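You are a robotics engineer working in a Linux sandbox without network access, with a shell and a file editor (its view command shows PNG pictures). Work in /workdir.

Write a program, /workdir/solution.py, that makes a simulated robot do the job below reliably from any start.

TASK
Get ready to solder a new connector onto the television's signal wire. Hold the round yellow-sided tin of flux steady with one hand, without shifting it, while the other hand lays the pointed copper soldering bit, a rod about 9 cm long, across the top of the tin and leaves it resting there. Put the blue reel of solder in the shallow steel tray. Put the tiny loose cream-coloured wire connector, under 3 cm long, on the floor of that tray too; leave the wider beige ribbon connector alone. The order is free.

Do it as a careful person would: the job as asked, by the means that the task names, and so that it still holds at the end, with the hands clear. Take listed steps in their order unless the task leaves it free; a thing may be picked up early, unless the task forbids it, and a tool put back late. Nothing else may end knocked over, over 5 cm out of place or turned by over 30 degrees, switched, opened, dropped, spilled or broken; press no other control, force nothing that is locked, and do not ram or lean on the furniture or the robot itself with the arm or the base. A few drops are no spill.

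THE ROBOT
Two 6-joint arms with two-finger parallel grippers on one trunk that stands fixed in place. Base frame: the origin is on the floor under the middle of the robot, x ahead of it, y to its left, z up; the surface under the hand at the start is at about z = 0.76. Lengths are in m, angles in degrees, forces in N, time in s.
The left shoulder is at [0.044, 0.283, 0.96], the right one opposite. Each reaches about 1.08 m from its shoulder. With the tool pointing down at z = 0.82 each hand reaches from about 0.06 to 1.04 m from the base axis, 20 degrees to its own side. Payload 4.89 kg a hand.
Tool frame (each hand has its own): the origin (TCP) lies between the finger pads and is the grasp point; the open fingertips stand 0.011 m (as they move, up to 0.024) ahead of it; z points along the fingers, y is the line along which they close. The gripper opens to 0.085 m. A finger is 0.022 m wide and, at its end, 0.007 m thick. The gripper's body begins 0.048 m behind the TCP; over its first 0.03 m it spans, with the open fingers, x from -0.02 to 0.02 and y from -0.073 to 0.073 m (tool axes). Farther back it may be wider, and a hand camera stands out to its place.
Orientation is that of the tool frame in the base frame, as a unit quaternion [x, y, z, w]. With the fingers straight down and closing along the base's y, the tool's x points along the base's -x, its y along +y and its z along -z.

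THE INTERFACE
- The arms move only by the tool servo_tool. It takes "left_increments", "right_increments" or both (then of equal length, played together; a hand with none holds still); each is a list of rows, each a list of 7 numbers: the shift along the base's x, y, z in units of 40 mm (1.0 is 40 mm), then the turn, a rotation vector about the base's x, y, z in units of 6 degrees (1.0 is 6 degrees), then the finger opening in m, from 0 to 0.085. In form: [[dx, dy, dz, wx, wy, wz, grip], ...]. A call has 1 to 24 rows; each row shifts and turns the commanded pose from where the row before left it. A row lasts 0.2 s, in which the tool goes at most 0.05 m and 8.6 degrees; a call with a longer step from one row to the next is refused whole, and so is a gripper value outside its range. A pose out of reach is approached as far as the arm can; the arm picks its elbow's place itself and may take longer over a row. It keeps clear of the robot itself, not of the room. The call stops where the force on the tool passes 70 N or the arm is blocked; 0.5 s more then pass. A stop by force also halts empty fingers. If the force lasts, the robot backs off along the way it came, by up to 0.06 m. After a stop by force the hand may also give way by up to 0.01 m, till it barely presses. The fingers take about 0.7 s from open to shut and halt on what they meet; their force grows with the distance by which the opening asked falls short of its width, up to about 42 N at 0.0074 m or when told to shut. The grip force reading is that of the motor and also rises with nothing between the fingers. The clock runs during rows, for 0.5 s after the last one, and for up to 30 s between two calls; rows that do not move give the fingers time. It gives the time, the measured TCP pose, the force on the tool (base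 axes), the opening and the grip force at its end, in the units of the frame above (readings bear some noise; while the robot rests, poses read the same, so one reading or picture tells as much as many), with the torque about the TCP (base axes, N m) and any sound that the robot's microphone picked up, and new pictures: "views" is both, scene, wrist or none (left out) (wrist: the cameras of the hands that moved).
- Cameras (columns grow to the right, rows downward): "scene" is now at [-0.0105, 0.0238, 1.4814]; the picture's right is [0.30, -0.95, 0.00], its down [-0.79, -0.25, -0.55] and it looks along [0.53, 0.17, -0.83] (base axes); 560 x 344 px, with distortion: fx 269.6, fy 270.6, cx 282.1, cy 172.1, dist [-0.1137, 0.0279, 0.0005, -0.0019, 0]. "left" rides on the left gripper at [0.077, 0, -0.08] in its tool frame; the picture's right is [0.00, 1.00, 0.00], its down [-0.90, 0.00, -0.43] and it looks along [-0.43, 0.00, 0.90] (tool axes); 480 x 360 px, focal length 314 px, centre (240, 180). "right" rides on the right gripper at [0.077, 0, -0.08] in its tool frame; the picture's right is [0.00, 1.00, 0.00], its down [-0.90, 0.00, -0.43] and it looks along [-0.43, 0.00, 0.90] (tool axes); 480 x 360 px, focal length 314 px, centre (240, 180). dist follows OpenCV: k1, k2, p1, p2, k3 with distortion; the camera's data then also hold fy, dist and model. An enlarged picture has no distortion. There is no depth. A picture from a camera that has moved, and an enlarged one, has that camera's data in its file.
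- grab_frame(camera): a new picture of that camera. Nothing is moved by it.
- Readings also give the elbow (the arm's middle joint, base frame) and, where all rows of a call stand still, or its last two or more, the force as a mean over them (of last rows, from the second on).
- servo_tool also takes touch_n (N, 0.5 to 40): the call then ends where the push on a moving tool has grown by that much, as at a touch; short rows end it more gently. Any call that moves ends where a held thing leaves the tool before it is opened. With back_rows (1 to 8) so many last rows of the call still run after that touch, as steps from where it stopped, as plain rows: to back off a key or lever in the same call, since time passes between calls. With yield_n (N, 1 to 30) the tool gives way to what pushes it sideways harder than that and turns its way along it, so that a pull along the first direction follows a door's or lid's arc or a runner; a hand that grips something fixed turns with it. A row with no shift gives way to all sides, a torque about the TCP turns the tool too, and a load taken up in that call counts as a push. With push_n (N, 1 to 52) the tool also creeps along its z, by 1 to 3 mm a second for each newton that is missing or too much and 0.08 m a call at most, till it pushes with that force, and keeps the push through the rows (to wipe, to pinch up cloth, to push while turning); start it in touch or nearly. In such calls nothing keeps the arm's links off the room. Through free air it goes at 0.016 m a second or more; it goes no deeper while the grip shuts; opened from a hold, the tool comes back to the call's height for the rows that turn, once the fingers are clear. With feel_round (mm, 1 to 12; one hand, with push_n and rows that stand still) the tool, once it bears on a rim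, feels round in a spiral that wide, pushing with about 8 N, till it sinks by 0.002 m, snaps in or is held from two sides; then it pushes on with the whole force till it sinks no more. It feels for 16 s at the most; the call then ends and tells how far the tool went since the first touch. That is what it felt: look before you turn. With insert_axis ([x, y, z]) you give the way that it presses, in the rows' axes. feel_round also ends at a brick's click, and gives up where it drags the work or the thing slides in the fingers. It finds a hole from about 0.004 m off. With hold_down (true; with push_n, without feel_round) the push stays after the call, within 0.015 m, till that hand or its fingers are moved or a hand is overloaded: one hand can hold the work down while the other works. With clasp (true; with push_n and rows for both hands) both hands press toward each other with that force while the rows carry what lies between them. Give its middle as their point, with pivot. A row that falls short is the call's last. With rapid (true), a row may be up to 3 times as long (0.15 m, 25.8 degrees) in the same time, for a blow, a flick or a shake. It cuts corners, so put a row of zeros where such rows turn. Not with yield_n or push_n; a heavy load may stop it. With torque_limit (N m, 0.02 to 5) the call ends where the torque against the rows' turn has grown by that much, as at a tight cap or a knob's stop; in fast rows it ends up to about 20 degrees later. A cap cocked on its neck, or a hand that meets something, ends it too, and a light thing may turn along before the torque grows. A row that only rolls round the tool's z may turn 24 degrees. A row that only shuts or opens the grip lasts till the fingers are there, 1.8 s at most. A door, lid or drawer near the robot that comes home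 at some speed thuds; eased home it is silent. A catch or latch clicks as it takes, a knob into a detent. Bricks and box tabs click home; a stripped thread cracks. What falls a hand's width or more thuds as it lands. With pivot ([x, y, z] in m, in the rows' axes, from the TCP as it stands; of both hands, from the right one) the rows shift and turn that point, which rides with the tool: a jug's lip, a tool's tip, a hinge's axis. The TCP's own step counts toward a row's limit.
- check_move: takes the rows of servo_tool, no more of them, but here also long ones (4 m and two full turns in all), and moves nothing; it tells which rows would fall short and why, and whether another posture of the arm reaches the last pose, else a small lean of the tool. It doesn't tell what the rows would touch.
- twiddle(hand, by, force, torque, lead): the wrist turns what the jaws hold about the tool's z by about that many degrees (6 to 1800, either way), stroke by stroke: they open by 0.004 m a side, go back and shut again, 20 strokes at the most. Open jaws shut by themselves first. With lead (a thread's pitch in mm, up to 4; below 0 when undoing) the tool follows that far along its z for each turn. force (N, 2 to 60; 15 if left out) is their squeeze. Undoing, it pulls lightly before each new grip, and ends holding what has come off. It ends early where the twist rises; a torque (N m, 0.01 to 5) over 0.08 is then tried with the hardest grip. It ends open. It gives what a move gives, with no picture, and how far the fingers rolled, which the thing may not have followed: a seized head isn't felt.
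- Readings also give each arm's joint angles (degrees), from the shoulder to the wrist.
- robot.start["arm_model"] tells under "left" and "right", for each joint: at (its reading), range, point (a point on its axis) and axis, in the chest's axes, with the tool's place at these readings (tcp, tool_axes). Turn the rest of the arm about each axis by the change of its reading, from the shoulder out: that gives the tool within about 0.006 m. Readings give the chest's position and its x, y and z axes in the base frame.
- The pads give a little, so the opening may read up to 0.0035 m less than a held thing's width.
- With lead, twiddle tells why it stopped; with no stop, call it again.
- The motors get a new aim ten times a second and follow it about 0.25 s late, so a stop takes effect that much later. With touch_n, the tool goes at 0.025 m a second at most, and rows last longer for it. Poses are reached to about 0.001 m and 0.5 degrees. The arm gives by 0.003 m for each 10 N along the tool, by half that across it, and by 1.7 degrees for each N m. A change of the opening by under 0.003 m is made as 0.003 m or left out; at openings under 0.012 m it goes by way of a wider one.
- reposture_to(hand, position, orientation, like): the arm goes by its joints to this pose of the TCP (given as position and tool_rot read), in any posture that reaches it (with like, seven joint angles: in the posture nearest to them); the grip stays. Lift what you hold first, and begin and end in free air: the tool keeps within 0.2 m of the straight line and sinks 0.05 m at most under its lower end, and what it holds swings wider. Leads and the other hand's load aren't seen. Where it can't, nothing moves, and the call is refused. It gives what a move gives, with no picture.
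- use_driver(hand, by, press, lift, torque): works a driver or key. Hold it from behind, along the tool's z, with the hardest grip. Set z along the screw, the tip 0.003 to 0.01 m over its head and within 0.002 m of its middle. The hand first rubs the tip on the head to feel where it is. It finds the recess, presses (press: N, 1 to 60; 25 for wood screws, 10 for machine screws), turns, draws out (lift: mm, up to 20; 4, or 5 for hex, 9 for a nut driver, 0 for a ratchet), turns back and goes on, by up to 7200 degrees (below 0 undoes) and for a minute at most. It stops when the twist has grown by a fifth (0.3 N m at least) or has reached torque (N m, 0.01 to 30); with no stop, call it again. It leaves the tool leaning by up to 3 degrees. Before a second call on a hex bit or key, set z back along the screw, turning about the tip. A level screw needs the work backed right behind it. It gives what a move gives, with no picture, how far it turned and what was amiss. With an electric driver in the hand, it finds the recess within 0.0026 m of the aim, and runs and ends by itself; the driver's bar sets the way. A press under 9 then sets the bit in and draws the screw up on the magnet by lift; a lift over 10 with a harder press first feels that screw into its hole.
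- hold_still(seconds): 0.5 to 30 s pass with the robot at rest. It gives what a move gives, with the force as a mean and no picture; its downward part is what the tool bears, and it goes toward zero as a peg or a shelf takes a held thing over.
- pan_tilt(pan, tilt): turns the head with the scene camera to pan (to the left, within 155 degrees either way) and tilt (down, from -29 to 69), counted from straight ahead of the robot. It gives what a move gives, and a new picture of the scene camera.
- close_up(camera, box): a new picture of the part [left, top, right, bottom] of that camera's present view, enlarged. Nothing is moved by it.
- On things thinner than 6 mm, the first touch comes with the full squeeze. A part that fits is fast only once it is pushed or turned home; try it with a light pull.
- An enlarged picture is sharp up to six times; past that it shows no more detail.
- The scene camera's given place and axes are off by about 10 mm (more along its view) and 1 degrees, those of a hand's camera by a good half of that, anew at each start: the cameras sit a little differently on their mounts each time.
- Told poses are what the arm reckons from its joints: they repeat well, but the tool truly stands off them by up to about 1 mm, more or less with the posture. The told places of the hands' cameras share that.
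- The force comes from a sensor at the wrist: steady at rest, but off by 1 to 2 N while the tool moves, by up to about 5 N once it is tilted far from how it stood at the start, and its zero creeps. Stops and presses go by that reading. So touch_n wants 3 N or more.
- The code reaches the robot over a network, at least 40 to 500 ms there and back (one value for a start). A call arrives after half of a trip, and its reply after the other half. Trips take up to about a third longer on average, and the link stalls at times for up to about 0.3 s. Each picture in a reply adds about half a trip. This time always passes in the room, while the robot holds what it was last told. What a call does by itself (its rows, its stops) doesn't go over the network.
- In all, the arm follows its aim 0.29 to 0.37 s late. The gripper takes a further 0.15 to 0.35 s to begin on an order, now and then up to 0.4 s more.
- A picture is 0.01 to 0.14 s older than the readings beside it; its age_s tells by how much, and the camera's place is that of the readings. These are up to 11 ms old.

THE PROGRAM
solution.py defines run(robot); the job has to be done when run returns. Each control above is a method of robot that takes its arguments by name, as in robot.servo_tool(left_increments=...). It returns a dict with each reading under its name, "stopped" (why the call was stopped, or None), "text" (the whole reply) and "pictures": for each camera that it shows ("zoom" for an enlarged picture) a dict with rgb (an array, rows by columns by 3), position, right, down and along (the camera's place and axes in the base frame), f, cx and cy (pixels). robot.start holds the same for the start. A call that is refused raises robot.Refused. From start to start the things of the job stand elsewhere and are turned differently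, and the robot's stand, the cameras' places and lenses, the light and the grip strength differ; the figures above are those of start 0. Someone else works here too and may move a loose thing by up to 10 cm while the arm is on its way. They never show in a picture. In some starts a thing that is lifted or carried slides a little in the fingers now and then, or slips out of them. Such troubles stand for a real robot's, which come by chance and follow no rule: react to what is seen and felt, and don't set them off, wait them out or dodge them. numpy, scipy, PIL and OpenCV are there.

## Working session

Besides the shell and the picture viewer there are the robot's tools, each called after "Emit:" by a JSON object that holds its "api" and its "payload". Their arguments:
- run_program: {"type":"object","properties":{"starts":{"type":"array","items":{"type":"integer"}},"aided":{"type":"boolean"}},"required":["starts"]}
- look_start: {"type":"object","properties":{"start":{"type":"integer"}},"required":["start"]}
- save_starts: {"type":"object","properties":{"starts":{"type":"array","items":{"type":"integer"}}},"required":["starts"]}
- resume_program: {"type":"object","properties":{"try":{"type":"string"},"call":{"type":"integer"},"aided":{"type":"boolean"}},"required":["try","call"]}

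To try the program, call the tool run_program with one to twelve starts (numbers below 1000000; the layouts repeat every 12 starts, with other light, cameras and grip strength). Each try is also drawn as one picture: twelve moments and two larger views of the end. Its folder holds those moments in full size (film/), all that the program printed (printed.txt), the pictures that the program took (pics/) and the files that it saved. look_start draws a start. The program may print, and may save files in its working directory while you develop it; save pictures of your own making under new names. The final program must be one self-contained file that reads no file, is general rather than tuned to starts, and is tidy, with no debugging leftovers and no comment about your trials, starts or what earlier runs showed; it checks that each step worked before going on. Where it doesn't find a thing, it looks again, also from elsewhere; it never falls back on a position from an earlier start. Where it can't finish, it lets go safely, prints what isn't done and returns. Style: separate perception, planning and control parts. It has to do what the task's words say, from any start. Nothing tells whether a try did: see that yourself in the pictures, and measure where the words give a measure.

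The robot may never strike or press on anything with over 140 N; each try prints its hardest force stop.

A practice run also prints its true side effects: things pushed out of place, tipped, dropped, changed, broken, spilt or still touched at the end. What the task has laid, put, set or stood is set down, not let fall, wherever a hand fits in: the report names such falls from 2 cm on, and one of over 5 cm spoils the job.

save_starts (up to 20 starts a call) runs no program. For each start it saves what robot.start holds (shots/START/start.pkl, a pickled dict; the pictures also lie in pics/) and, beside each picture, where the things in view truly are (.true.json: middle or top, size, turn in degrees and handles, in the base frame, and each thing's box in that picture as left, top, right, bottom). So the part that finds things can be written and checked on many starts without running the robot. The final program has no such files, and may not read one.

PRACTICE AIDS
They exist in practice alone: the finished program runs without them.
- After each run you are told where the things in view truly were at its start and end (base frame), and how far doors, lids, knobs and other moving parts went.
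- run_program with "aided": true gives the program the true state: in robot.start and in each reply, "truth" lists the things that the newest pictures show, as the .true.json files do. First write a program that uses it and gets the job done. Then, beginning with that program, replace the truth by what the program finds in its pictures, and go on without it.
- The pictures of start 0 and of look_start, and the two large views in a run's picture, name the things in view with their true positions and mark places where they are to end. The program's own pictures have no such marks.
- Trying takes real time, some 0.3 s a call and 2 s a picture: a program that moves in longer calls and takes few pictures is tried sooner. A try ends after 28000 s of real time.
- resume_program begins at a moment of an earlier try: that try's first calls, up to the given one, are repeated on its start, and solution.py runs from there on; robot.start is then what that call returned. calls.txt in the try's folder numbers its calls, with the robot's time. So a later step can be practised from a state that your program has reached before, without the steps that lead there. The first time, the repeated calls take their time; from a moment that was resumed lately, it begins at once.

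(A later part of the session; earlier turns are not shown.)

```bash
cd /workdir && cat src/c_relief.py src/d_finding.py
```

```text
# ======================================================================================
# Perception: the relief of the bench
# ======================================================================================

RELIEF_GRID = Grid.of_work_area(0.0015)
RELIEF_LEVELS = np.concatenate([np.arange(0, 32, 2), np.arange(32, 80, 4), np.arange(80, 170, 6)]) / 1000


def stereo_features(view, bodies):
    """A picture's texture at an even contrast, its two hues, and which pixels count: not the bodies'."""
    counts = np.float32(cv2.erode(view.clear & view.clear_of(bodies), np.ones((5, 5))) > 0)

    def mean(image, sigma):
        return blurred(image * counts, sigma) / (blurred(counts, sigma) + 1e-4)

    logs = np.log(blurred(view.rgb, 0.7) + 10.0) - view.usual_logs
    light = logs.mean(axis=-1)
    texture = light - mean(light, 3.0)
    texture /= np.sqrt(mean(texture ** 2, 2.0) + 0.012 ** 2)
    return np.dstack([texture, (logs[..., :2] - logs[..., 1:]) / 0.15, counts])


def agreement_at(level, views, features):
    """How alike the views are at each cell, if all that they show lay at this level."""
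    sums, squares = np.zeros((2, RELIEF_GRID.rows, RELIEF_GRID.columns, 4), np.float32)
    for view, image in zip(views, features):
        values, valid = view.plan(RELIEF_GRID, BENCH + level, image)
        valid = (valid & (values[..., 3] > 0.99)).view(np.uint8)
        cv2.accumulate(values, sums, valid)
        cv2.accumulateSquare(values, squares, valid)
    count = sums[..., 3]
    pairs = count * (count - 1)
    weight = 1 / (pairs + 3)
    spread = count[..., None] * squares - sums ** 2
    hue_gap = (spread[..., 1] + spread[..., 2]) * weight
    shared = (sums[..., 0] ** 2 - squares[..., 0]) * weight - 0.25 * hue_gap / (1 + hue_gap)
    energy = squares[..., 0] * np.maximum(count - 1, 0) * weight + 0.25
    return sum(share * blurred(shared, window) / blurred(energy, window) for share, window in ((0.6, 1.6), (0.4, 5.0)))


def measure_relief(views, bodies):
    """The height over the bench of all but the given bodies: the level at which the views agree best."""
    features = [stereo_features(view, bodies) for view in views]
    agreement = np.array([agreement_at(level, views, features) - 0.8 * level for level in RELIEF_LEVELS])
    balance = sum(np.where(valid, values[..., 3] - 0.6, 0) for values, valid in
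                  (view.plan(RELIEF_GRID, BENCH, image) for view, image in zip(views, features)))
    hidden = balance < -0.5
    sure = ndimage.grey_opening(blurred(agreement.max(axis=0), 4.0), 9) > 0.13
    heights = ndimage.median_filter(RELIEF_LEVELS[agreement.argmax(axis=0)] * (sure & ~hidden), 5)
    heights = np.minimum(heights, np.maximum(ndimage.grey_opening(heights, 9), 0.03))
    return Relief(BENCH + np.where(sure | hidden, heights, ndimage.maximum_filter(heights * sure, 21)))


class Relief:
    """The z of the highest surface at each cell."""

    def __init__(self, tops):
        self.tops = np.float32(tops)
        self._widened = {}

    def with_parts(self, thing, parts):
        u, v = thing.to_own(RELIEF_GRID.points(BENCH))
        return Relief(np.max([self.tops, *((outline(u, v) < 0.001) * (thing.foot[2] + top) for outline, top in parts)],
                             axis=0))

    def top(self, points, margin):
        """The z of the highest surface within the margin of each point."""
        if margin not in self._widened:
            size = 2 * round(margin / RELIEF_GRID.cell) + 1
            self._widened[margin] = cv2.dilate(self.tops, cv2.getStructuringElement(cv2.MORPH_ELLIPSE, (size, size)))
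        return self._widened[margin][RELIEF_GRID.nearest(points)]


# ======================================================================================
# Perception: finding things by their outlines and tints
# ======================================================================================

def edge_field(logs):
    """Edges as vectors of their doubled angle, so that their sense does not count; none is longer than 1."""
    channels = blurred(np.dstack([logs.mean(axis=-1), 1.5 * (logs[..., :2] - logs[..., 1:])]), 0.8)
    along_x, along_y = np.gradient(channels, axis=(0, 1))
    xx, yy, xy = (blurred(product.sum(axis=-1), 0.6) for product in (along_x ** 2, along_y ** 2, along_x * along_y))
    scale = xx + yy + 0.5 * blurred(xx + yy, 3.0) + 0.03 ** 2
    return np.dstack([xx - yy, 2 * xy]) / scale[..., None]


def evidence(shape, views, grid, floor):
    """Edges and tint at the height of the shape's outline, as a mean over the views, and where any of them sees."""
    sums = np.zeros((grid.rows, grid.columns, 3), np.float32)
    count = np.zeros((grid.rows, grid.columns, 1), np.float32)
    for view in views:
        rgb, valid = view.plan(grid, floor + shape.height)
        if valid.any():
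            logs = np.log(rgb + 10.0) - view.usual_logs
            sums += np.dstack([edge_field(logs), logs @ np.float32(shape.tint)]) * valid[..., None]
            count += valid[..., None]
    return np.dstack([sums / np.maximum(count, 1), np.sign(count)])


def stencils(shape, yaw, cell):
    """The outline's edges, its weight and the two bands, as filters for this turn of the shape."""
    distance = shape.face(*Thing(shape, np.zeros(3), yaw).to_own(Grid.around((0, 0), shape.margin, cell).points(0.0)))
    slope_x, slope_y = np.gradient(distance)
    angle = 2 * np.arctan2(slope_y, slope_x)
    line = np.exp(-0.5 * (distance / (0.7 * cell)) ** 2)
    line /= line.sum()
    bands = [(low < distance) & (distance < high) for low, high in (shape.tinted, shape.untinted)]
    return np.float32([line * np.cos(angle), line * np.sin(angle), line, *(band / band.sum() for band in bands)])


def correlate(image, stencil):
    return cv2.filter2D(image, -1, stencil, borderType=cv2.BORDER_CONSTANT)


def under(image, stencil):
    """The same, at just those places where the stencil lies wholly on the image."""
    return cv2.matchTemplate(image, stencil, cv2.TM_CCORR)


def candidates(shape, views, grid, floor, count=4):
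    """The likeliest places and turns of the shape on this grid, from a search at half its fineness."""
    fields = evidence(shape, views, grid, floor)[:grid.rows // 2 * 2, :grid.columns // 2 * 2]
    edge_a, edge_b, tint, _ = cv2.split(cv2.resize(fields, None, fx=0.5, fy=0.5, interpolation=cv2.INTER_AREA))
    yaws = np.arange(0, min(shape.period, 180) or 1, shape.yaw_step)
    scores = []
    for yaw in yaws:
        line_a, line_b, _, tinted, untinted = stencils(shape, yaw, 2 * grid.cell)
        edges = correlate(edge_a, line_a) + correlate(edge_b, line_b)
        scores.append(edges * np.clip(correlate(tint, tinted - untinted), 0, 1))
    best, turn = np.max(scores, axis=0), np.argmax(scores, axis=0)
    peaks = np.argwhere(best == ndimage.maximum_filter(best, 5))
    peaks = peaks[np.argsort(-best[tuple(peaks.T)])[:count]]
    return [Thing(shape, grid.point(2 * row + 0.5, 2 * column + 0.5, floor), yaws[turn[row, column]])
            for row, column in peaks]


def refine(thing, views, slack=0.008):
    """The best fit of a thing within the slack of where it is thought to be."""
    shape, floor = thing.shape, thing.foot[2]
    grid = Grid.around(thing.foot, shape.margin + slack, shape.cell)
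    edge_a, edge_b, tint, seen = cv2.split(evidence(shape, views, grid, floor))
    yaws = [thing.yaw]
    if shape.period:
        yaws = np.add.outer(thing.yaw + np.arange(0, shape.period, 180), shape.yaw_step * np.linspace(-1, 1, 9)).ravel()
    best = replace(thing, score=0.0)
    for yaw in yaws:
        line_a, line_b, line, tinted, untinted = stencils(shape, yaw, grid.cell)
        edges = (under(edge_a, line_a) + under(edge_b, line_b)) / np.maximum(under(seen, line), 0.6)
        contrast = (under(tint, tinted) / np.maximum(under(seen, tinted), 0.2)
                    - under(tint, untinted) / np.maximum(under(seen, untinted), 0.2))
        score = edges * np.clip(contrast, 0, 1)
        row, column = np.unravel_index(score.argmax(), score.shape)
        if score[row, column] > best.score:
            near = np.pad(edges, 1, mode="reflect")[row:row + 3, column:column + 3]
            shift = np.clip([parabola_peak(*near[:, 1]), parabola_peak(*near[1])], -0.5, 0.5) + len(line) // 2
            foot = grid.point(row + shift[0], column + shift[1], floor)
            best = Thing(shape, foot, wrap(yaw), float(score[row, column]))
    return best


def suspects(shape, views, support, lost_at):
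    """For each form that a thing may have, a list of its likeliest fits. It may be on the bench or on its
    support; near the point at which it left the fingers, it may also lie on something else, or on its side."""
    usual, unusual = [(Grid.of_work_area(shape.cell), BENCH)], []
    if support:
        usual.append((Grid.around(support.foot, support.shape.reach + shape.margin, shape.cell),
                      support.foot[2] + support.shape.parts[0][1]))
    if lost_at is not None:
        unusual = [(Grid.around(lost_at, 0.07 + shape.margin, shape.cell), BENCH + rise)
                   for rise in np.arange(0, 0.04, 0.004)]
    floors = [floor for _, floor in usual]
    for form, places in ((shape, usual + unusual), *((form, unusual) for form in FALLEN_FORMS.get(shape, ()))):
        fits = [refine(rough, views) for grid, floor in places for rough in candidates(form, views, grid, floor)]
        kept = []
        for fit in sorted(fits, key=lambda fit: -fit.score * (1.0 if fit.foot[2] in floors else 0.85)):
            if fit.score > form.least_score / 3 and all(level_distance(fit.foot, other.foot) > 0.01 for other in kept):
                kept.append(fit)
        yield kept


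def vantages(thing, views, count=3):
    """The poses of those views that show the thing best: nearest to straight from above."""
    def slant(view):
        place = view.camera()[0]
        return level_distance(place, thing.foot) / (place[2] - thing.foot[2])

    showing = [view for view in views if view.sample(view.clear, thing.corners())[1].all()]
    return [view.pose for view in sorted(showing, key=slant)[:count]]


def turned_by_tail(reel, views):
    """The reel, turned so that its tail lies on the thin pale line that the views show; None if they show none."""
    along = np.linspace(0.016, TAIL_PATH[0][-1], 34)
    strips = np.stack(np.broadcast_arrays(along, np.interp(along, *TAIL_PATH) + np.arange(-8, 9)[:, None] * 0.0004), -1)
    yaws = np.arange(-180.0, 180.0)
    points = np.array([replace(reel, yaw=yaw).to_base(strips) for yaw in yaws]) + TAIL_HEIGHT * UP
    total = np.zeros(len(yaws))
    for view in views:
        blue, seen = view.sample(blurred(np.log(view.rgb[..., 2] + 10), 0.6), points)
        ridge = (blue[:, 4:-4] - np.maximum(blue[:, :-8], blue[:, 8:])) * seen[:, 4:-4]
        total += np.clip(ridge / 0.2, 0, 1).mean(axis=-1).max(axis=-1)
    total = ndimage.gaussian_filter1d(total, 1.0, mode="wrap")
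    best = yaws[total.argmax()]
    print('  tail', best, total.max().round(2), total[np.abs(wrap(yaws - best)) > 15].max().round(2))
    return replace(reel, yaw=best) if total.max() > 1.5 * total[np.abs(wrap(yaws - best)) > 15].max() else None


def shows_slots(connector, views):
    """Whether the views show the row of dark slots that sets the connector apart from other pale things."""
    along = (np.arange(48) - 23.5) * 0.0005
    strip = np.stack(np.broadcast_arrays(along, np.linspace(-0.0015, 0.0015, 5)[:, None]), -1)
    showing = 0
    for view in views:
        light, seen = view.sample(brightness(view.rgb), connector.to_base(strip) + CONNECTOR_HEIGHT * UP)
        profile = light.mean(axis=0) - light.mean()
        ripple = abs(np.mean(profile * np.exp(2j * np.pi * along / SLOT_PITCH))) * math.sqrt(2)
        showing += seen.all() and ripple > max(0.7 * profile.std(), 0.04)
    return showing >= min(len(views), 2)


def beyond_doubt(thing, views):
    return thing.score >= thing.shape.least_score and (thing.shape is not CONNECTOR or shows_slots(thing, views))


def recognised(thing, views):
    """The thing with its turn, if these views leave no doubt about either; else None."""
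    print('  suspect', thing.shape.name, thing.foot.round(4), round(thing.yaw), round(thing.score, 2), len(views))
    if not beyond_doubt(thing, views):
        return None
    return turned_by_tail(thing, views) if thing.shape is REEL else thing


class Scene:
    """What a survey shows: the things of the job, by name, and the relief of everything else."""

    def __init__(self, views, things):
        self.things = things
        self.background = measure_relief(views, [thing.corners() for thing in things.values()])

    def __getitem__(self, shape):
        if shape.name not in self.things:
            raise Setback(f"the {shape.name} was not found")
        return self.things[shape.name]

    def note(self, thing):
        self.things[thing.shape.name] = thing

    def obstacles(self, *grasped):
        """The relief of everything but what is to be grasped of these things."""
        relief, names = self.background, [thing.shape.name for thing in grasped]
        for name, thing in self.things.items():
            relief = relief.with_parts(thing, thing.shape.parts[1:] if name in names else thing.shape.parts)
        return relief
```

```bash
cd /workdir && cat src/e_planning.py src/f_control.py
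```

```text
# ======================================================================================
# Planning: grasps, places and routes
# ======================================================================================

ARM_BASE = {"left": np.array([0.06, 0.42, 0.96]), "right": np.array([0.06, -0.42, 0.96])}
MIDDLE_YAW = {"left": -30.0, "right": 30.0}
HOVER, TRAVEL_Z = 0.10, 0.89
PAIR_LEAN = 30.0
BIT_PINCH = 0.026
TRAY_PLACES = np.array(list(itertools.product(range(-42, 43, 6), range(-24, 25, 6)))) / 1000


@dataclass(frozen=True)
class Grasp:
    """A pose of the hand at a thing, with the thing's width between the fingers, their opening
    on the way in, and the opening to ask for so that they hold it."""
    thing: Thing
    pose: Pose
    width: float
    opening: float
    squeeze: float

    def moved_to(self, thing, side):
        """The same grasp when the thing stands there."""
        place = thing.to_base(self.thing.to_own(self.pose.xyz)) + (self.pose.xyz[2] - self.thing.foot[2]) * UP
        yaw = hand_yaw(self.pose.yaw + thing.yaw - self.thing.yaw, side)
        return replace(self, thing=thing, pose=Pose(place, yaw, self.pose.lean))


def hand_yaw(yaw, side):
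    """The same heading, counted within the wrist's range."""
    return MIDDLE_YAW[side] + wrap(yaw - MIDDLE_YAW[side])


def pinch(point, yaw, lean, width):
    """The pose in which the pads, at this width, reach down to the point and cover what is over it."""
    pose = Pose(np.zeros(3), yaw, lean)
    lowest_corner = point - FINGER_HALF_WIDTH * (1 - lean / 35) * heading(yaw)
    return pose.shifted(lowest_corner - pose.to_base([FINGER_HALF_WIDTH, 0, tip_reach(width)]))


@functools.cache
def hand_points(opening, width):
    """Points that fill the hand, and the room that its fingers sweep as they shut to this width."""
    points = []
    for low, high in (*finger_boxes(opening), *finger_boxes(width)[:2], PALM_BOX, *WRIST_BOXES):
        spacing = 0.004 if high[2] > 0 else 0.011
        ticks = [np.linspace(a, b, math.ceil((b - a) / spacing) + 1) for a, b in zip(low, high)]
        points += itertools.product(*ticks)
    return np.array(points)


def crowding(relief, points):
    """A cost for points that lie in the relief or close to it."""
    cost = 0.0
    for margin, weight in ((0.0, 1.0), (0.003, 0.4), (0.0075, 0.15), (0.015, 0.03)):
        depth = np.clip((relief.top(points, margin) - 0.001 - points[:, 2]) / 0.004, 0, 1)
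        cost += weight * math.sqrt(depth @ depth)
    return cost


def strain(pose, side):
    """A cost for a pose near the end of the arm's reach or of the wrist's range."""
    wrist = pose.to_base([0, 0, -0.242]) - ARM_BASE[side]
    outward = math.sqrt(max(wrist[0] ** 2 + wrist[1] ** 2 - 0.127 ** 2, 0)) - 0.1
    spare = 0.817 - math.hypot(outward, wrist[2])
    twist = abs(pose.yaw - MIDDLE_YAW[side])
    return 10 * max(1 - spare / 0.03, 0) ** 2 + (max(twist - 125, 0) / 6) ** 2 + 0.2 * (twist / 125) ** 2


def grasp_cost(grasp, side, relief, rise=HOVER, opening=None):
    points = grasp.pose.to_base(hand_points(opening or grasp.opening, grasp.width))
    return crowding(relief, points) + strain(grasp.pose.shifted(rise * UP), side)


def repeat_cost(grasp, failed):
    """A cost for a grasp that is much like one that has failed."""
    return sum(3.0 for other in failed if np.linalg.norm(other.pose.xyz - grasp.pose.xyz) < 0.004
               and abs(wrap(other.pose.yaw - grasp.pose.yaw, 180)) < 15)


def reel_grasps(reel):
    width = 2 * REEL_RADIUS
    for yaw, lean in itertools.product(np.arange(-180, 180, 7.5), (0, 12, 22)):
        yield Grasp(reel, pinch(reel.foot + 0.002 * UP, hand_yaw(yaw, "right"), lean, width), width, 0.054, 0.0), 0.0


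def connector_grasps(connector):
    """Across it, at its middle or toward an end, or else lengthwise; each with a cost."""
    ways = [(0, CONNECTOR_WIDTH, shift, 100 * abs(shift)) for shift in (0, -0.005, 0.005, -0.009, 0.009)]
    for (turn, width, shift, cost), back, lean, gap in itertools.product(
            [*ways, (90, CONNECTOR_LENGTH, 0, 1.0)], (0, 180), (0, 12, 22), (0.013, 0.008)):
        point = connector.to_base([shift, 0]) + 0.001 * UP
        pose = pinch(point, hand_yaw(connector.yaw + turn + back, "right"), lean, width)
        yield Grasp(connector, pose, width, width + gap, width - 0.005), cost + (gap < 0.01) * 0.8


def wall_gap(tray, points):
    """How far the nearest of these points is from the tray's wall, counted inward."""
    return -np.max(tray_outline(*tray.to_own(points)))


def room_beside(thing, tray):
    """The radius of the largest free circle that this thing leaves on the tray's floor."""
    u, v = thing.to_own(tray.to_base(TRAY_PLACES))
    return np.min([-tray_outline(*TRAY_PLACES.T), *(outline(u, v) for outline, _ in thing.shape.parts)], axis=0).max()


def tray_spots(tray, shape, relief):
    """For each turn of a thing, its best few places on the tray's floor, each with a cost."""
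    for turn in range(0, 360, 15):
        spots = []
        for place in TRAY_PLACES:
            spot = Thing(shape, tray.to_base(place) + TRAY_FLOOR * UP, tray.yaw + turn)
            rim = spot.to_base(shape.rim)
            gap = wall_gap(tray, rim)
            if gap > 0.005:
                tightness = max(0.016 - gap, 0) + max(0.029 - room_beside(spot, tray), 0)
                spots.append((spot, crowding(relief, rim) + 150 * tightness))
        yield from sorted(spots, key=lambda pair: pair[1])[:8]


def release_opening(grasp):
    return grasp.width + 0.007


def plan_stowing(grasps, spots, relief, failed):
    """The best pair of a grasp and the same grasp at a spot in the tray."""
    ranked = sorted(((cost + grasp_cost(grasp, "right", relief) + repeat_cost(grasp, failed) + grasp.pose.lean / 60,
                      grasp) for grasp, cost in grasps), key=lambda pair: pair[0])
    spots = sorted(spots, key=lambda pair: pair[1])
    least, plan = math.inf, None
    for pick_cost, grasp in ranked:
        for spot, spot_cost in spots:
            put = grasp.moved_to(spot, "right")
            cost = pick_cost + spot_cost + abs(put.pose.yaw - grasp.pose.yaw) / 400
            if cost < least:
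                cost += grasp_cost(put, "right", relief, 0.06, release_opening(put))
            if cost < least:
                least, plan = cost, (grasp, put)
                INFO = pick_cost, spot_cost
    if plan is None:
        raise Setback("there is no room in the tray")
    print('  plan cost %.2f pick %.2f spot %.2f' % (least, *INFO), 'yaw %.0f -> %.0f lean %.0f' % (plan[0].pose.yaw, plan[1].pose.yaw, plan[0].pose.lean), 'opening', plan[0].opening, 'at', plan[1].thing.foot.round(3), round(plan[1].thing.yaw))
    return plan


def plan_route(relief, start, goal):
    """Level waypoints from start to goal that keep over the free bench where they can."""
    grid = Grid.of_work_area(0.01)
    cells = grid.points(BENCH)
    raised = sum(np.maximum(relief.top(cells, margin) - BENCH - 0.005, 0) for margin in (0.01, 0.02, 0.035))
    toll = (1 + 100 * raised).ravel()
    number = np.arange(toll.size).reshape(raised.shape)
    sides = [(number[:-1], number[1:], 1), (number[:, :-1], number[:, 1:], 1),
             (number[:-1, :-1], number[1:, 1:], 1.41), (number[:-1, 1:], number[1:, :-1], 1.41)]
    graph = sum(sparse.coo_matrix((length * (toll[a.ravel()] + toll[b.ravel()]), (a.ravel(), b.ravel())),
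                                  shape=(toll.size, toll.size)) for a, b, length in sides)
    first, last = number[grid.nearest(start)], number[grid.nearest(goal)]
    before = dijkstra(graph, directed=False, indices=first, return_predecessors=True)[1]
    path = [last]
    while path[-1] != first:
        path.append(before[path[-1]])
    points = ndimage.gaussian_filter1d(cells.reshape(-1, 3)[path[::-1]], 2.0, axis=0, mode="nearest")
    return np.array([at_height(start, BENCH), *points[3:-3], at_height(goal, BENCH)])


def plan_carry(relief, grasp, put, side):
    """Poses that take a thing from its grasp to over its place, no higher than the route needs."""
    route = plan_route(relief, grasp.thing.foot, put.thing.foot)
    z = max(np.minimum(relief.top(route, 0.045), BENCH + 0.036).max(), relief.top(route, 0.02).max(),
            grasp.thing.foot[2] + 0.02) + 0.009
    lengths = np.concatenate([[0], np.cumsum(np.linalg.norm(np.diff(route, axis=0), axis=1))])
    turn = put.pose.yaw - grasp.pose.yaw
    poses = []
    for share in np.linspace(0, 1, math.ceil(max(lengths[-1] / 0.017, abs(turn) / 7.5)) + 2):
        x, y = (np.interp(share * lengths[-1], lengths, route[:, axis]) for axis in (0, 1))
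        poses.append(grasp.moved_to(replace(grasp.thing, foot=np.array([x, y, z]), yaw=grasp.thing.yaw + share * turn), side).pose)
    print('  carry z %.3f length %.2f' % (z, lengths[-1]))
    return poses


def plan_viewpoint(thing, relief, yaw_now):
    """A pose from which the right hand's camera has a free sight of the thing."""
    rim = thing.to_base(thing.shape.rim) + thing.shape.height * UP

    def cost(pose):
        sight = np.linspace(rim, pose.to_base(CAMERA_PLACE), 50).reshape(-1, 3)
        return (crowding(relief, sight) + crowding(relief, pose.to_base(hand_points(WIDE_OPEN, WIDE_OPEN)))
                + strain(pose, "right") + abs(pose.yaw - yaw_now) / 200)

    return min((Pose(at_height(thing.foot - 0.04 * heading(yaw), TRAVEL_Z), yaw, 10.0) for yaw in range(-90, 121, 15)),
               key=cost)


def plan_laying(bit, tin, scene, failed):
    """The left hand's grasp of the bit, that grasp with the bit across the tin, and the right hand's
    grasp of the tin. The hands lean toward each other from opposite sides, which keeps them apart."""
    relief, grasps = scene.obstacles(bit), []
    for back, shift in itertools.product((0, 180), (BIT_PINCH, BIT_PINCH - 0.006)):
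        yaw = hand_yaw(bit.yaw + back, "left")
        pose = pinch(bit.foot - shift * heading(yaw) + 0.0015 * UP, yaw, PAIR_LEAN, 2 * BIT_RADIUS)
        grasp = Grasp(bit, pose, 2 * BIT_RADIUS, 0.028, 0.0)
        grasps.append((grasp_cost(grasp, "left", relief) + repeat_cost(grasp, failed)
                       + (abs(wrap(yaw + 90)) / 60) ** 2 + 100 * (BIT_PINCH - shift), grasp))
    grasp = min(grasps, key=lambda pair: pair[0])[1]
    relief, plans = scene.obstacles(bit, tin), []
    for turn, skew in itertools.product(range(-60, 61, 10), (-15, 0, 15)):
        laid = Thing(BIT, tin.foot + TIN_HEIGHT * UP, bit.yaw + turn - 90 - grasp.pose.yaw)
        put = grasp.moved_to(laid, "left")
        pose = pinch(tin.foot + 0.005 * UP - 0.003 * heading(90 + turn + skew), 90 + turn + skew, PAIR_LEAN, 2 * TIN_RADIUS)
        hold = Grasp(tin, pose, 2 * TIN_RADIUS, 0.070, 0.050)
        plans.append((grasp_cost(put, "left", relief) + grasp_cost(hold, "right", relief) + repeat_cost(hold, failed)
                      + (turn / 60) ** 2 + abs(skew) / 20, put, hold))
    best = min(plans, key=lambda plan: plan[0])
    print('  lay costs', [round(float(c), 2) for c, _ in grasps], round(best[0], 2), 'yaws', round(grasp.pose.yaw), round(best[1].pose.yaw), round(best[2].pose.yaw))
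    return (grasp, *best[1:])


# ======================================================================================
# Control: one hand and its camera
# ======================================================================================

class Hand:
    FAST, CARRYING, CREEPING = 0.04, 0.018, 0.004
    TURN_PER_ROW, ROWS_PER_CALL = 8.0, 24

    def __init__(self, robot, side, reading):
        """`reading` holds the robot's newest readings; both hands share it."""
        self.robot, self.side, self.reading = robot, side, reading
        self.opening = WIDE_OPEN
        self.mount = Mount()

    @property
    def rotation(self):
        return Rotation.from_quat(self.reading[self.side + "_tool_rot"])

    @property
    def pose(self):
        axes = self.rotation.as_matrix()
        return Pose(np.array(self.reading[self.side + "_position"]),
                    math.degrees(math.atan2(-axes[0, 1], axes[1, 1])), math.degrees(math.asin(-axes[2, 0])))

    @property
    def width(self):
        return self.reading[self.side + "_grip_width"]

    def _play(self, rows, **options):
        """Run the rows. Returns whether a touch that was asked for has ended them."""
        self.reading.update(self.robot.servo_tool(**{self.side + "_increments": rows}, **options))
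        stopped = self.reading["stopped"]
        if not stopped:
            return False
        if "left the tool" in stopped:
            raise Setback("the held thing slipped out of the fingers")
        if "touch_n" in options and "as much as was asked" in stopped:
            return True
        raise Setback(f"the {self.side} hand was stopped: {stopped}")

    def _rows(self, goals, step):
        start, rotation, rows = self.pose, self.rotation, []
        for goal in goals:
            turn = math.hypot(goal.yaw - start.yaw, goal.lean - start.lean)
            count = math.ceil(max(np.linalg.norm(goal.xyz - start.xyz) / step, turn / self.TURN_PER_ROW, 1))
            for share in np.arange(1, count + 1) / count:
                turned = start.toward(goal, share).rotation
                rows.append([*((goal.xyz - start.xyz) / count / 0.04),
                             *((turned * rotation.inv()).as_rotvec(degrees=True) / 6), self.opening])
                rotation = turned
            start = goal
        return [[float(value) for value in row] for row in rows]

    def move(self, *goals, step=FAST, opening=None):
        """Go through these poses in straight lines, `step` a row, and check the arrival."""
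        if opening is not None:
            self.opening = opening
        rows = self._rows(goals, step)
        for first in range(0, len(rows), self.ROWS_PER_CALL):
            self._play(rows[first:first + self.ROWS_PER_CALL])
        if np.linalg.norm(self.pose.xyz - goals[-1].xyz) > 0.006:
            raise Setback(f"the {self.side} hand fell short of its aim")

    def feel_to(self, goal, force=3.0):
        """Creep toward the pose until something is touched. Returns the distance that is left."""
        rows = self._rows([goal], self.CREEPING)
        for first in range(0, len(rows), self.ROWS_PER_CALL):
            if self._play(rows[first:first + self.ROWS_PER_CALL], touch_n=force):
                break
        return float(np.linalg.norm(self.pose.xyz - goal.xyz))

    def grip(self, opening):
        """Set the fingers, and return the width at which they stand then."""
        self.opening = float(np.clip(opening, 0.0, WIDE_OPEN))
        self._play([[0.0] * 6 + [self.opening]])
        return self.width

    def look(self, at=None, radius=0.0):
        """A picture of this hand's camera: all of its view, or the part around a point, enlarged."""
        if at is None:
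            picture = self.robot.grab_frame(camera=self.side)["pictures"][self.side]
        else:
            picture = self.robot.close_up(camera=self.side, box=self._box(at, radius))["pictures"]["zoom"]
        return View(picture, self.mount, self.pose, self.width)

    def look_from(self, stations, at=None, radius=0.0):
        views = []
        for station in stations:
            self.move(station)
            views.append(self.look(at, radius))
        return views

    def _box(self, point, radius):
        lens = self.robot.start["pictures"][self.side]
        size = np.array(lens["rgb"].shape[1::-1])
        tilt = math.radians(CAMERA_TILT)
        x, y, z = self.pose.to_tool(point) - CAMERA_PLACE
        depth = max(z * math.cos(tilt) - x * math.sin(tilt), 0.03)
        middle = size / 2 + lens["f"] / depth * np.array([y, -x * math.cos(tilt) - z * math.sin(tilt)])
        half = size * np.clip(lens["f"] * radius / depth / size[1], 1 / 12, 1 / 2)
        middle = np.clip(middle, half, size - half)
        return [int(round(edge)) for edge in (*(middle - half), *(middle + half))]
```

```bash
cd /workdir && cat src/g_job.py dev/spy.py dev/stress.py dev/ed.py dev/data.py dev/brief.sh dev/show.py
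```

```text
# ======================================================================================
# The job
# ======================================================================================

def poses(*rows):
    return [Pose(np.array(row[:3]), *row[3:]) for row in rows]


LEFT_CLEAR, LEFT_REST, RIGHT_REST = poses((0.38, 0.28, 1.04), (0.33, 0.40, 1.06, -45), (0.56, -0.22, 1.02))
LEFT_SURVEY = poses((0.42, 0.20, 1.00, 0, 0), (0.43, 0.24, 1.00, -45, 0), (0.47, 0.15, 1.01, -85, -5),
                    (0.43, 0.15, 0.92, -90, 15))
RIGHT_SURVEY = poses((0.48, -0.06, 1.02, 35, -10), (0.45, 0.06, 1.02, 0, -5), (0.55, 0.09, 1.02, 10, -10),
                     (0.62, 0.00, 1.02, 75, -5), (0.72, 0.04, 1.02, 15, 5), (0.81, -0.07, 1.02, -25, 5),
                     (0.78, -0.22, 1.02, 25, 5), (0.68, -0.17, 1.02, 0, 10), (0.65, -0.04, 1.02, -40, -15))
SURVEY_SHIFTS = np.array([[0, 0, 0], [-0.02, -0.03, -0.02], [-0.04, 0.01, 0.01], [0.0, -0.05, 0.02]])
ATTEMPTS = 6


class Job:
    def __init__(self, robot):
        self.robot = robot
        reading = dict(robot.start)
        self.left, self.right = Hand(robot, "left", reading), Hand(robot, "right", reading)
        self.calibrated = False
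        self.surveys = 0
        self.scene = None
        self.failed = []
        self.held = {}
        self.lost = {}

    # ---- looking -----------------------------------------------------------------------

    def survey(self):
        """Look the bench over with both hands' cameras, each time from somewhat other places."""
        shift = SURVEY_SHIFTS[self.surveys % len(SURVEY_SHIFTS)]
        self.surveys += 1
        self.travel(self.right, RIGHT_REST, WIDE_OPEN)
        self.left.move(self.left.pose.raised_to(LEFT_CLEAR.xyz[2]), LEFT_CLEAR, opening=WIDE_OPEN)
        views = self.left.look_from(station.shifted(shift) for station in LEFT_SURVEY)
        self.left.move(LEFT_CLEAR, LEFT_REST)
        views += self.right.look_from(station.shifted(shift) for station in RIGHT_SURVEY)
        if not self.calibrated:
            self.calibrated = calibrate(views) >= 60
        if not self.calibrated:
            raise Setback("the cameras could not be calibrated")
        things = {}
        for shape, support in ((TRAY, None), (TIN, None), (REEL, TRAY), (CONNECTOR, TRAY), (BIT, TIN)):
            thing = next(filter(None, self.search(shape, views, support and things.get(support.name))), None)
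            if thing:
                things[shape.name] = thing
        return Scene(views, things)

    def search(self, shape, views, support):
        """What becomes of each suspect: first by the survey's views, then by a closer look."""
        for fits in suspects(shape, views, support, self.lost.get(shape.name)):
            yield from (recognised(fit, views) for fit in fits)
            yield from (self.inspect(fit, views[len(LEFT_SURVEY):]) for fit in fits[:4])

    def inspect(self, suspect, views):
        """Look at a doubtful thing in enlarged pictures, from where some of these views were taken."""
        close = self.right.look_from(vantages(suspect, views), suspect.middle, suspect.shape.margin + 0.025)
        return recognised(refine(suspect, close), close)

    def recheck(self, hand, thing, slack=0.007):
        """Take a close look at a thing. Returns it as seen now, unless it has gone from its place."""
        shape = thing.shape
        view = hand.look(thing.middle, shape.margin + 0.012)
        seen = refine(thing, [view], slack + 0.008)
        print('  recheck', shape.name, view.number, ((seen.foot - thing.foot) * 1000).round(1), round(wrap(seen.yaw - thing.yaw), 1), round(seen.score, 2))
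        if not beyond_doubt(seen, [view]) or view.apart(seen.middle, thing.middle) > slack:
            raise Setback(f"the {shape.name} is not where it should be")
        return seen

    # ---- handling ----------------------------------------------------------------------

    def travel(self, hand, goal, opening):
        """Go up, across and down with an empty hand."""
        if hand.pose.xyz[2] < TRAVEL_Z - 0.005:
            hand.move(hand.pose.raised_to(TRAVEL_Z))
        hand.move(goal.raised_to(TRAVEL_Z), goal, opening=opening)

    def take_hold(self, hand, grasp):
        """Come down on a thing, making sure that it is still there, and close on it."""
        name = grasp.thing.shape.name
        self.travel(hand, grasp.pose.shifted(HOVER * UP), grasp.opening)
        self.recheck(hand, grasp.thing)
        hand.move(grasp.pose.shifted(0.045 * UP))
        seen = self.recheck(hand, grasp.thing)
        across = heading(grasp.pose.yaw + 90)
        pose = grasp.pose.shifted(across * ((seen.foot - grasp.thing.foot) @ across))
        self.failed.append(grasp)
        hand.move(pose.shifted(0.042 * UP))
        short = hand.feel_to(pose)
        if short > 0.003:
            raise Setback(f"the fingers met something on their way down to the {name}")
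        self.held[hand] = replace(grasp, pose=hand.pose)
        hand.grip(grasp.squeeze)
        print('  grip', name, 'short %.4f' % short, hand.width, hand.reading[hand.side + '_grasp_force'])
        if not (self.holds(hand) and -0.0075 < hand.width - grasp.width < 0.004):
            raise Setback(f"the fingers missed the {name}")
        self.failed.pop()

    def holds(self, hand):
        """Whether something keeps the fingers from shutting as far as they were told."""
        return hand.width > self.held[hand].squeeze + 0.0015

    def check_holds(self):
        for hand, grasp in self.held.items():
            if not self.holds(hand):
                raise Setback(f"the {grasp.thing.shape.name} is no longer in the fingers")

    def carry(self, hand, *path):
        hand.move(*path, step=Hand.CARRYING)
        self.check_holds()

    def set_down(self, hand, pose, overshoot=0.004):
        """Lower the held thing until it touches, and open the fingers."""
        left = hand.feel_to(pose.shifted(-overshoot * UP))
        print('  set down, above plan %.4f' % (left - overshoot), hand.width)
        self.let_go(hand)

    def let_go(self, hand):
        grasp = self.held.pop(hand)
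        self.lost[grasp.thing.shape.name] = hand.pose.xyz
        hand.grip(grasp.opening if grasp.width > 0.05 else release_opening(grasp))

    def rise(self, hand):
        hand.move(hand.pose.shifted(0.04 * UP), step=0.012)

    def put_back(self, hand):
        """Return what the hand holds to where it was taken from."""
        pose = self.held[hand].pose
        try:
            if self.holds(hand) and np.linalg.norm(hand.pose.xyz - pose.xyz) > 0.003:
                z = max(hand.pose.xyz[2], pose.xyz[2] + 0.042)
                hand.move(hand.pose.raised_to(z), pose.raised_to(z), step=Hand.CARRYING)
                hand.feel_to(pose.shifted(-0.004 * UP))
        finally:
            self.let_go(hand)

    def withdraw(self):
        """Put back whatever is still held, and lift both hands clear."""
        for hand in (self.left, self.right):
            for step in (self.put_back, self.rise) if hand in self.held else (self.rise,):
                try:
                    step(hand)
                except (Setback, self.robot.Refused) as trouble:
                    print(f"While withdrawing: {trouble}.")

    def park(self):
        try:
            self.travel(self.right, RIGHT_REST, WIDE_OPEN)
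        except (Setback, self.robot.Refused) as trouble:
            print(f"While parking: {trouble}.")

    # ---- the chores ----------------------------------------------------------------------

    def stow(self, shape, grasps_of):
        """Bring a thing onto the tray's floor, and see that it is there."""
        thing, tray = self.scene[shape], self.scene[TRAY]
        relief = self.scene.obstacles(thing)
        if not lies_in(thing, tray):
            grasp, put = plan_stowing(grasps_of(thing), tray_spots(tray, thing.shape, relief), relief, self.failed)
            path = plan_carry(relief, grasp, put, "right")
            self.take_hold(self.right, grasp)
            self.carry(self.right, *path)
            self.recheck(self.right, tray)
            self.set_down(self.right, put.pose)
            self.rise(self.right)
            thing = put.thing
        self.travel(self.right, plan_viewpoint(thing, relief, self.right.pose.yaw), WIDE_OPEN)
        for seen in (thing, tray):
            self.scene.note(self.recheck(self.right, seen, slack=0.012))
        if not lies_in(self.scene[shape], self.scene[TRAY]):
            raise Setback(f"the {shape.name} is not in the tray")

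    def stow_reel(self):
        self.stow(REEL, reel_grasps)

    def stow_connector(self):
        self.stow(CONNECTOR, connector_grasps)

    def lay_bit(self):
        """Pick the bit up with the left hand, hold the tin with the right, and lay the bit across it."""
        bit, tin = self.scene[BIT], self.scene[TIN]
        if not rests_across(bit, tin):
            grasp, put, hold = plan_laying(bit, tin, self.scene, self.failed)
            self.travel(self.right, RIGHT_REST, WIDE_OPEN)
            self.take_hold(self.left, grasp)
            away = -heading(put.pose.yaw)
            above = put.pose.shifted(0.013 * UP)
            self.carry(self.left, self.left.pose.raised_to(above.xyz[2]), above.shifted(0.075 * away))
            self.take_hold(self.right, hold)
            if self.left.feel_to(above, force=5.0) > 0.003:
                raise Setback("the bit met something on its way over the tin")
            self.check_holds()
            self.set_down(self.left, put.pose, overshoot=0.0005)
            self.left.move(self.left.pose.shifted(0.012 * away + 0.025 * UP), step=0.008)
            self.left.move(self.left.pose.shifted(0.03 * away + 0.10 * UP))
            self.let_go(self.right)
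            self.rise(self.right)
            self.left.move(LEFT_CLEAR, LEFT_REST)
            bit = put.thing
        self.travel(self.right, plan_viewpoint(tin, self.scene.obstacles(bit, tin), self.right.pose.yaw), WIDE_OPEN)
        if not rests_across(self.recheck(self.right, bit, slack=0.012), self.recheck(self.right, tin)):
            raise Setback("the bit does not rest across the tin")

    def attempt(self, chore):
        """Do a chore, looking the bench over anew after each setback. Returns whether it is done."""
        for _ in range(ATTEMPTS):
            try:
                self.scene = self.scene or self.survey()
                chore()
                return True
            except (Setback, self.robot.Refused) as trouble:
                print(f"Setback: {trouble}.")
                self.scene = None
                self.withdraw()
        return False


def lies_in(thing, tray):
    return thing.foot[2] < BENCH + TRAY_FLOOR + 0.003 and wall_gap(tray, thing.foot) > 0


def rests_across(bit, tin):
    along, across = bit.to_own(tin.foot)
    return bit.foot[2] > tin.foot[2] + TIN_HEIGHT / 2 and abs(along) < 0.013 and abs(across) < 0.013


def run(robot):
    job = Job(robot)
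    chores = {"the reel of solder is not in the tray": job.stow_reel,
              "the connector is not in the tray": job.stow_connector,
              "the bit does not lie across the tin": job.lay_bit}
    undone = [lack for lack, chore in chores.items() if not job.attempt(chore)]
    job.park()
    print("Not done: " + "; ".join(undone) + "." if undone else "Done.")


# ---- development only: logging ----
import pickle as _pk, builtins as _b, traceback as _tb, time as _time
_LOG=[]; _T={}; _f=open('log.txt','w'); _R=[None]
def print(*a):
    _f.write('[%6.1f] '%_R[0].now+' '.join(map(str,a))+'\n'); _f.flush()
class _Spy:
    def __init__(s,r): s._r=r; s.start=r.start; s.Refused=r.Refused; s.truth=r.start.get('truth'); s.now=0.0; s.n=0
    def __getattr__(s,k):
        f=getattr(s._r,k)
        def g(**kw):
            r=f(**kw); s.n+=1
            if r.get('pictures'): s.truth=r.get('truth')
            s.now=r.get('time',s.now)
            if r.get('stopped') and 'as much as was asked' not in r['stopped']: print('STOP call',s.n,r['stopped'][:200])
            return r
        return g
_look0=Hand.look
def _look(s,at=None,radius=0.0,**kw):
    import inspect
    v=_look0(s,at,radius,**kw)
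    tag='/'.join(f.function for f in inspect.stack(0)[1:4][::-1])
    _LOG.append(dict(tag=tag,hand=s.side,pic=dict(rgb=v.rgb.astype('u1'),position=v.told_place,right=v.told_axes[:,0],down=v.told_axes[:,1],along=v.told_axes[:,2],f=v.f,cx=v.centre[0]+.5,cy=v.centre[1]+.5),
        truth=s.robot.truth,tcp=s.pose.xyz,quat=s.rotation.as_quat(),width=s.width,zoom=at is not None,call=s.robot.n,time=s.robot.now)); v.number=len(_LOG)-1
    _M[s.side]=s.mount
    return v
_M={}
Hand.look=_look
_run0=run
def run(robot):
    _R[0]=_Spy(robot); t=_time.time()
    try: _run0(_R[0])
    except Exception: print(_tb.format_exc()); raise
    finally:
        print('END real %.0f s, calls %d, pictures %d'%(_time.time()-t,_R[0].n,len(_LOG)))
        _pk.dump(_LOG,open('views.pkl','wb')); _pk.dump({k:m.error for k,m in _M.items()},open('mounts.pkl','wb'))


# ---- development only: lets each thing go once at a random point of its way, to practise the recovery ----
_DROPS={}; _RNG=[None]; _COUNT=dict(reel=1,cream=1,copper=1)
def _due(job,hand):
    if _RNG[0] is None: _RNG[0]=np.random.default_rng(int(job.robot.start['pictures']['left']['rgb'].sum())+1)
    k=job.held[hand].thing.shape.name.split()[0]
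    return _DROPS.get(k,0)<_COUNT[k],k
def _drop(job,hand,k,rows,n):
    _DROPS[k]=_DROPS.get(k,0)+1
    rows=rows[:n+2]
    for r in rows[n:]: r[6]=job.held[hand].width+0.006
    for f in range(0,len(rows),24): hand._play(rows[f:f+24])
    hand.opening=rows[-1][6]; job.held[hand]=replace(job.held[hand],squeeze=1.0)
    v=hand.look(); t=[x for x in job.robot.truth if k in x['name']]
    print('DROPPED',k,'row',n,'tcp',hand.pose.xyz.round(3),[{a:x[a] for a in ('centre','size','yaw','tilt','foot_top_z') if a in x} for x in t])
    raise Setback('test drop')
_carry0=Job.carry
def _carry(job,hand,*path):
    due,k=_due(job,hand)
    if due and k!='copper':
        rows=hand._rows(path,Hand.CARRYING); _drop(job,hand,k,rows,int(_RNG[0].integers(5,len(rows)-1)))
    _carry0(job,hand,*path)
Job.carry=_carry
_feel0=Hand.feel_to; _JOB=[None]; _init0=Job.__init__
def _init(s,r): _init0(s,r); _JOB[0]=s
Job.__init__=_init
def _feel(hand,goal,force=3.0):
    job=_JOB[0]
    if force>4:
        due,k=_due(job,hand)
        if due:
            rows=hand._rows([goal],Hand.CREEPING); _drop(job,hand,k,rows,int(_RNG[0].integers(1,len(rows)-5)))
    return _feel0(hand,goal,force)
Hand.feel_to=_feel
def sub(f,a,b):
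    f='/workdir/src/'+f; s=open(f).read(); assert s.count(a)==1,(f,a,s.count(a)); open(f,'w').write(s.replace(a,b))
def between(f,a,b,new):
    f='/workdir/src/'+f; s=open(f).read(); assert s.count(a)==1,(f,a,s.count(a)); i=s.index(a); j=s.index(b,i) if b else len(s); open(f,'w').write(s[:i]+new+s[j:])
A,B,C,D,E,F,G='a_geometry.py b_views.py c_relief.py d_finding.py e_planning.py f_control.py g_job.py'.split()
import sys,glob,pickle,math,numpy as np,cv2,os,time
from scipy.spatial.transform import Rotation
ns={}
for f in sorted(glob.glob('/workdir/src/*.py')):
    exec(compile(open(f).read(),f,'exec'),globals())
def pose_of(v):
    e=Rotation.from_quat(v['quat']).as_matrix()
    return Pose(np.array(v['tcp']),math.degrees(math.atan2(-e[0,1],e[1,1])),math.degrees(math.asin(-e[2,0])))
def load(run,cal=True):
    raw=pickle.load(open(run+'/views.pkl','rb')); M={'left':Mount(),'right':Mount()}
    cf=run+'/mounts.pkl'
    if cal and os.path.exists(cf):
        for k,e in pickle.load(open(cf,'rb')).items(): M[k].error=e
    out=[]
    for v in raw:
        w=View(v['pic'],M[v['hand']],pose_of(v),v['width']); w.tag=v['tag']; w.hand=v['hand']; w.pose=pose_of(v); w.width=v['width']; w.zoom=v['zoom']
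        w.truth={t['name']+(' top' if 'top' in t else ''):t for t in (v.get('truth') or [])}; out.append(w)
    return out,M
RUNS=sorted(glob.glob('/workdir/runs/00[67]_*'),key=lambda r:int(r.split('start')[1]))
def bgr(rgb): return np.clip(rgb[...,::-1],0,255).astype('u1').copy()
sys.path.insert(0,'/workdir/dev')
from mosaic import mosaic
#!/bin/bash
# brief.sh RUNPREFIX : setbacks, low scores, costs
for d in /workdir/runs/$1_*; do echo "== $(basename $d)"; grep -e Setback -e STOP -e While -e 'Not done' -e Trace -e Error $d/log.txt | cut -c1-130
python3 - $d <<'PY'
import sys,re
L=open(sys.argv[1]+'/log.txt').read().splitlines(); lo={}; off={}
for l in L:
    m=re.search(r'recheck (\D+) \d+ \[(.*)\] \S+ (\S+)$',l)
    if m:
        v=[float(x) for x in m[2].split()]; k=m[1].split()[0 if 'of' in m[1] else -1]
        lo[k]=min(lo.get(k,9),float(m[3])); off[k]=max(off.get(k,0),(v[0]**2+v[1]**2)**.5)
print('  ',' '.join('%s %.2f/%.1f'%(k,lo[k],off[k]) for k in lo),'| costs',[l.split('cost ')[1][:14] for l in L if 'plan cost' in l],[l.split('] ')[-1].split(' yaws')[0] for l in L if 'lay costs' in l],'| down',[round(float(l.split('plan ')[1].split()[0])*1000,1) for l in L if 'set down' in l],L[-1].split('END')[-1])
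PY
done
import sys
exec(open('/workdir/dev/data.py').read())
# show.py run:n,n,n run:n ... [cols]
ims=[]; cols=3
for a in sys.argv[1:]:
    if ':' not in a: cols=int(a); continue
    r,ns=a.split(':'); r=glob.glob('/workdir/runs/'+r)[0]
    raw=pickle.load(open(r+'/views.pkl','rb'))
    for n in ns.split(','):
        v=raw[int(n)]; im=bgr(v['pic']['rgb']); s=480/im.shape[1]; im=cv2.resize(im,None,fx=s,fy=s,interpolation=cv2.INTER_AREA)
        cv2.putText(im,'%s #%s t=%.0f'%(r.split('/')[-1],n,v['time']),(4,14),0,0.45,(0,255,255),1); ims.append(im)
mosaic(ims,'/workdir/view/m.png',cols,480,360)
```

```bash
cd /workdir && for d in runs/0{06,07,08,09,10,11,12,13,14,15,16}_*; do if [ -f $d/log.txt ] && grep -q -e 'left the tool' -e 'no longer' -e 'missed' $d/log.txt; then echo "== $d"; grep -B2 -e 'left the tool' -e 'no longer' -e 'missed' $d/log.txt | cut -c1-170; fi; done
```

```text
== runs/007_start3
conn grip 0.0093 16.1
([0.413, 0.094, 0.814], -117.0, 0)
  stop right stopped in row 22 (right hand): the held thing left the tool; the commanded pose is now the measured one
== runs/010_start6
  stop left stopped in row 2 (left hand): the held thing left the tool; the commanded pose is now the measured one
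== runs/013_start13
[ 140.2]   recheck copper bit 23 [0.2 1.3 0. ] 0.0 0.71
[ 146.8]   grip copper bit short 0.0006 0.01 39.8
[ 148.8] STOP call 69 stopped in row 5 (left hand): the held thing left the tool; the commanded pose is now the measured one
--
[ 453.1]   recheck copper bit 74 [ 1.1 -4.5  0. ] 0.9 0.35
[ 453.1] Setback: the copper bit is not where it should be.
[ 455.9] STOP call 222 stopped in row 7 (left hand): the held thing left the tool; the commanded pose is now the measured one
== runs/013_start14
[  63.6]   recheck reel of solder 13 [-1.1 -0.3  0. ] 0.0 0.76
[  69.0]   grip reel of solder short 0.0003 0.0392 20.9
[  70.3] STOP call 35 stopped in row 4 (right hand): the held thing left the tool; the commanded pose is now the measured one
--
[ 378.4]   recheck copper bit 71 [-0.7 -0.2  0. ] 0.9 0.71
[ 383.8]   grip copper bit short 0.0007 0.0101 20.9
[ 385.2] STOP call 212 stopped in row 4 (left hand): the held thing left the tool; the commanded pose is now the measured one
== runs/014_start14
[ 118.2]   recheck copper bit 23 [2.  1.4 0. ] 0.0 0.71
[ 123.5]   grip copper bit short 0.0011 0.0104 20.9
[ 124.8] STOP call 69 stopped in row 4 (left hand): the held thing left the tool; the commanded pose is now the measured one
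== runs/014_start15
[ 151.5]   recheck reel of solder 28 [-0.  -0.5  0. ] 0.0 0.72
[ 157.7]   grip reel of solder short 0.0006 0.0364 35.8
[ 159.3] STOP call 77 stopped in row 6 (right hand): the held thing left the tool; the commanded pose is now the measured one
--
[ 228.7]   recheck reel of solder 42 [ 0.1 -0.1  0. ] 0.0 0.73
[ 234.8]   grip reel of solder short 0.0005 0.0374 36.3
[ 236.4] STOP call 116 stopped in row 6 (right hand): the held thing left the tool; the commanded pose is now the measured one
== runs/015_start22
[  91.2]   recheck cream connector 18 [0.6 0.1 0. ] 0.0 0.57
[  97.1]   grip cream connector short 0.0008 0.0091 29.4
[ 100.5] STOP call 51 stopped in row 15 (right hand): the held thing left the tool; the commanded pose is now the measured one
--
[ 195.1]   recheck copper bit 37 [0.1 1.6 0. ] 0.0 0.72
[ 200.4]   grip copper bit short 0.0004 0.0099 40.0
[ 201.9] STOP call 107 stopped in row 5 (left hand): the held thing left the tool; the commanded pose is now the measured one
--
[ 322.9]   recheck copper bit 63 [0.2 2.3 0. ] 0.0 0.72
[ 328.5]   grip copper bit short 0.0007 0.0103 39.6
[ 329.9] STOP call 170 stopped in row 5 (left hand): the held thing left the tool; the commanded pose is now the measured one
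== runs/016_start18
[  65.9]   recheck reel of solder 14 [-0.1  0.2  0. ] 0.0 0.73
[  71.8]   grip reel of solder short 0.0003 0.0363 27.2
[  73.7] STOP call 37 stopped in row 7 (right hand): the held thing left the tool; the commanded pose is now the measured one
```

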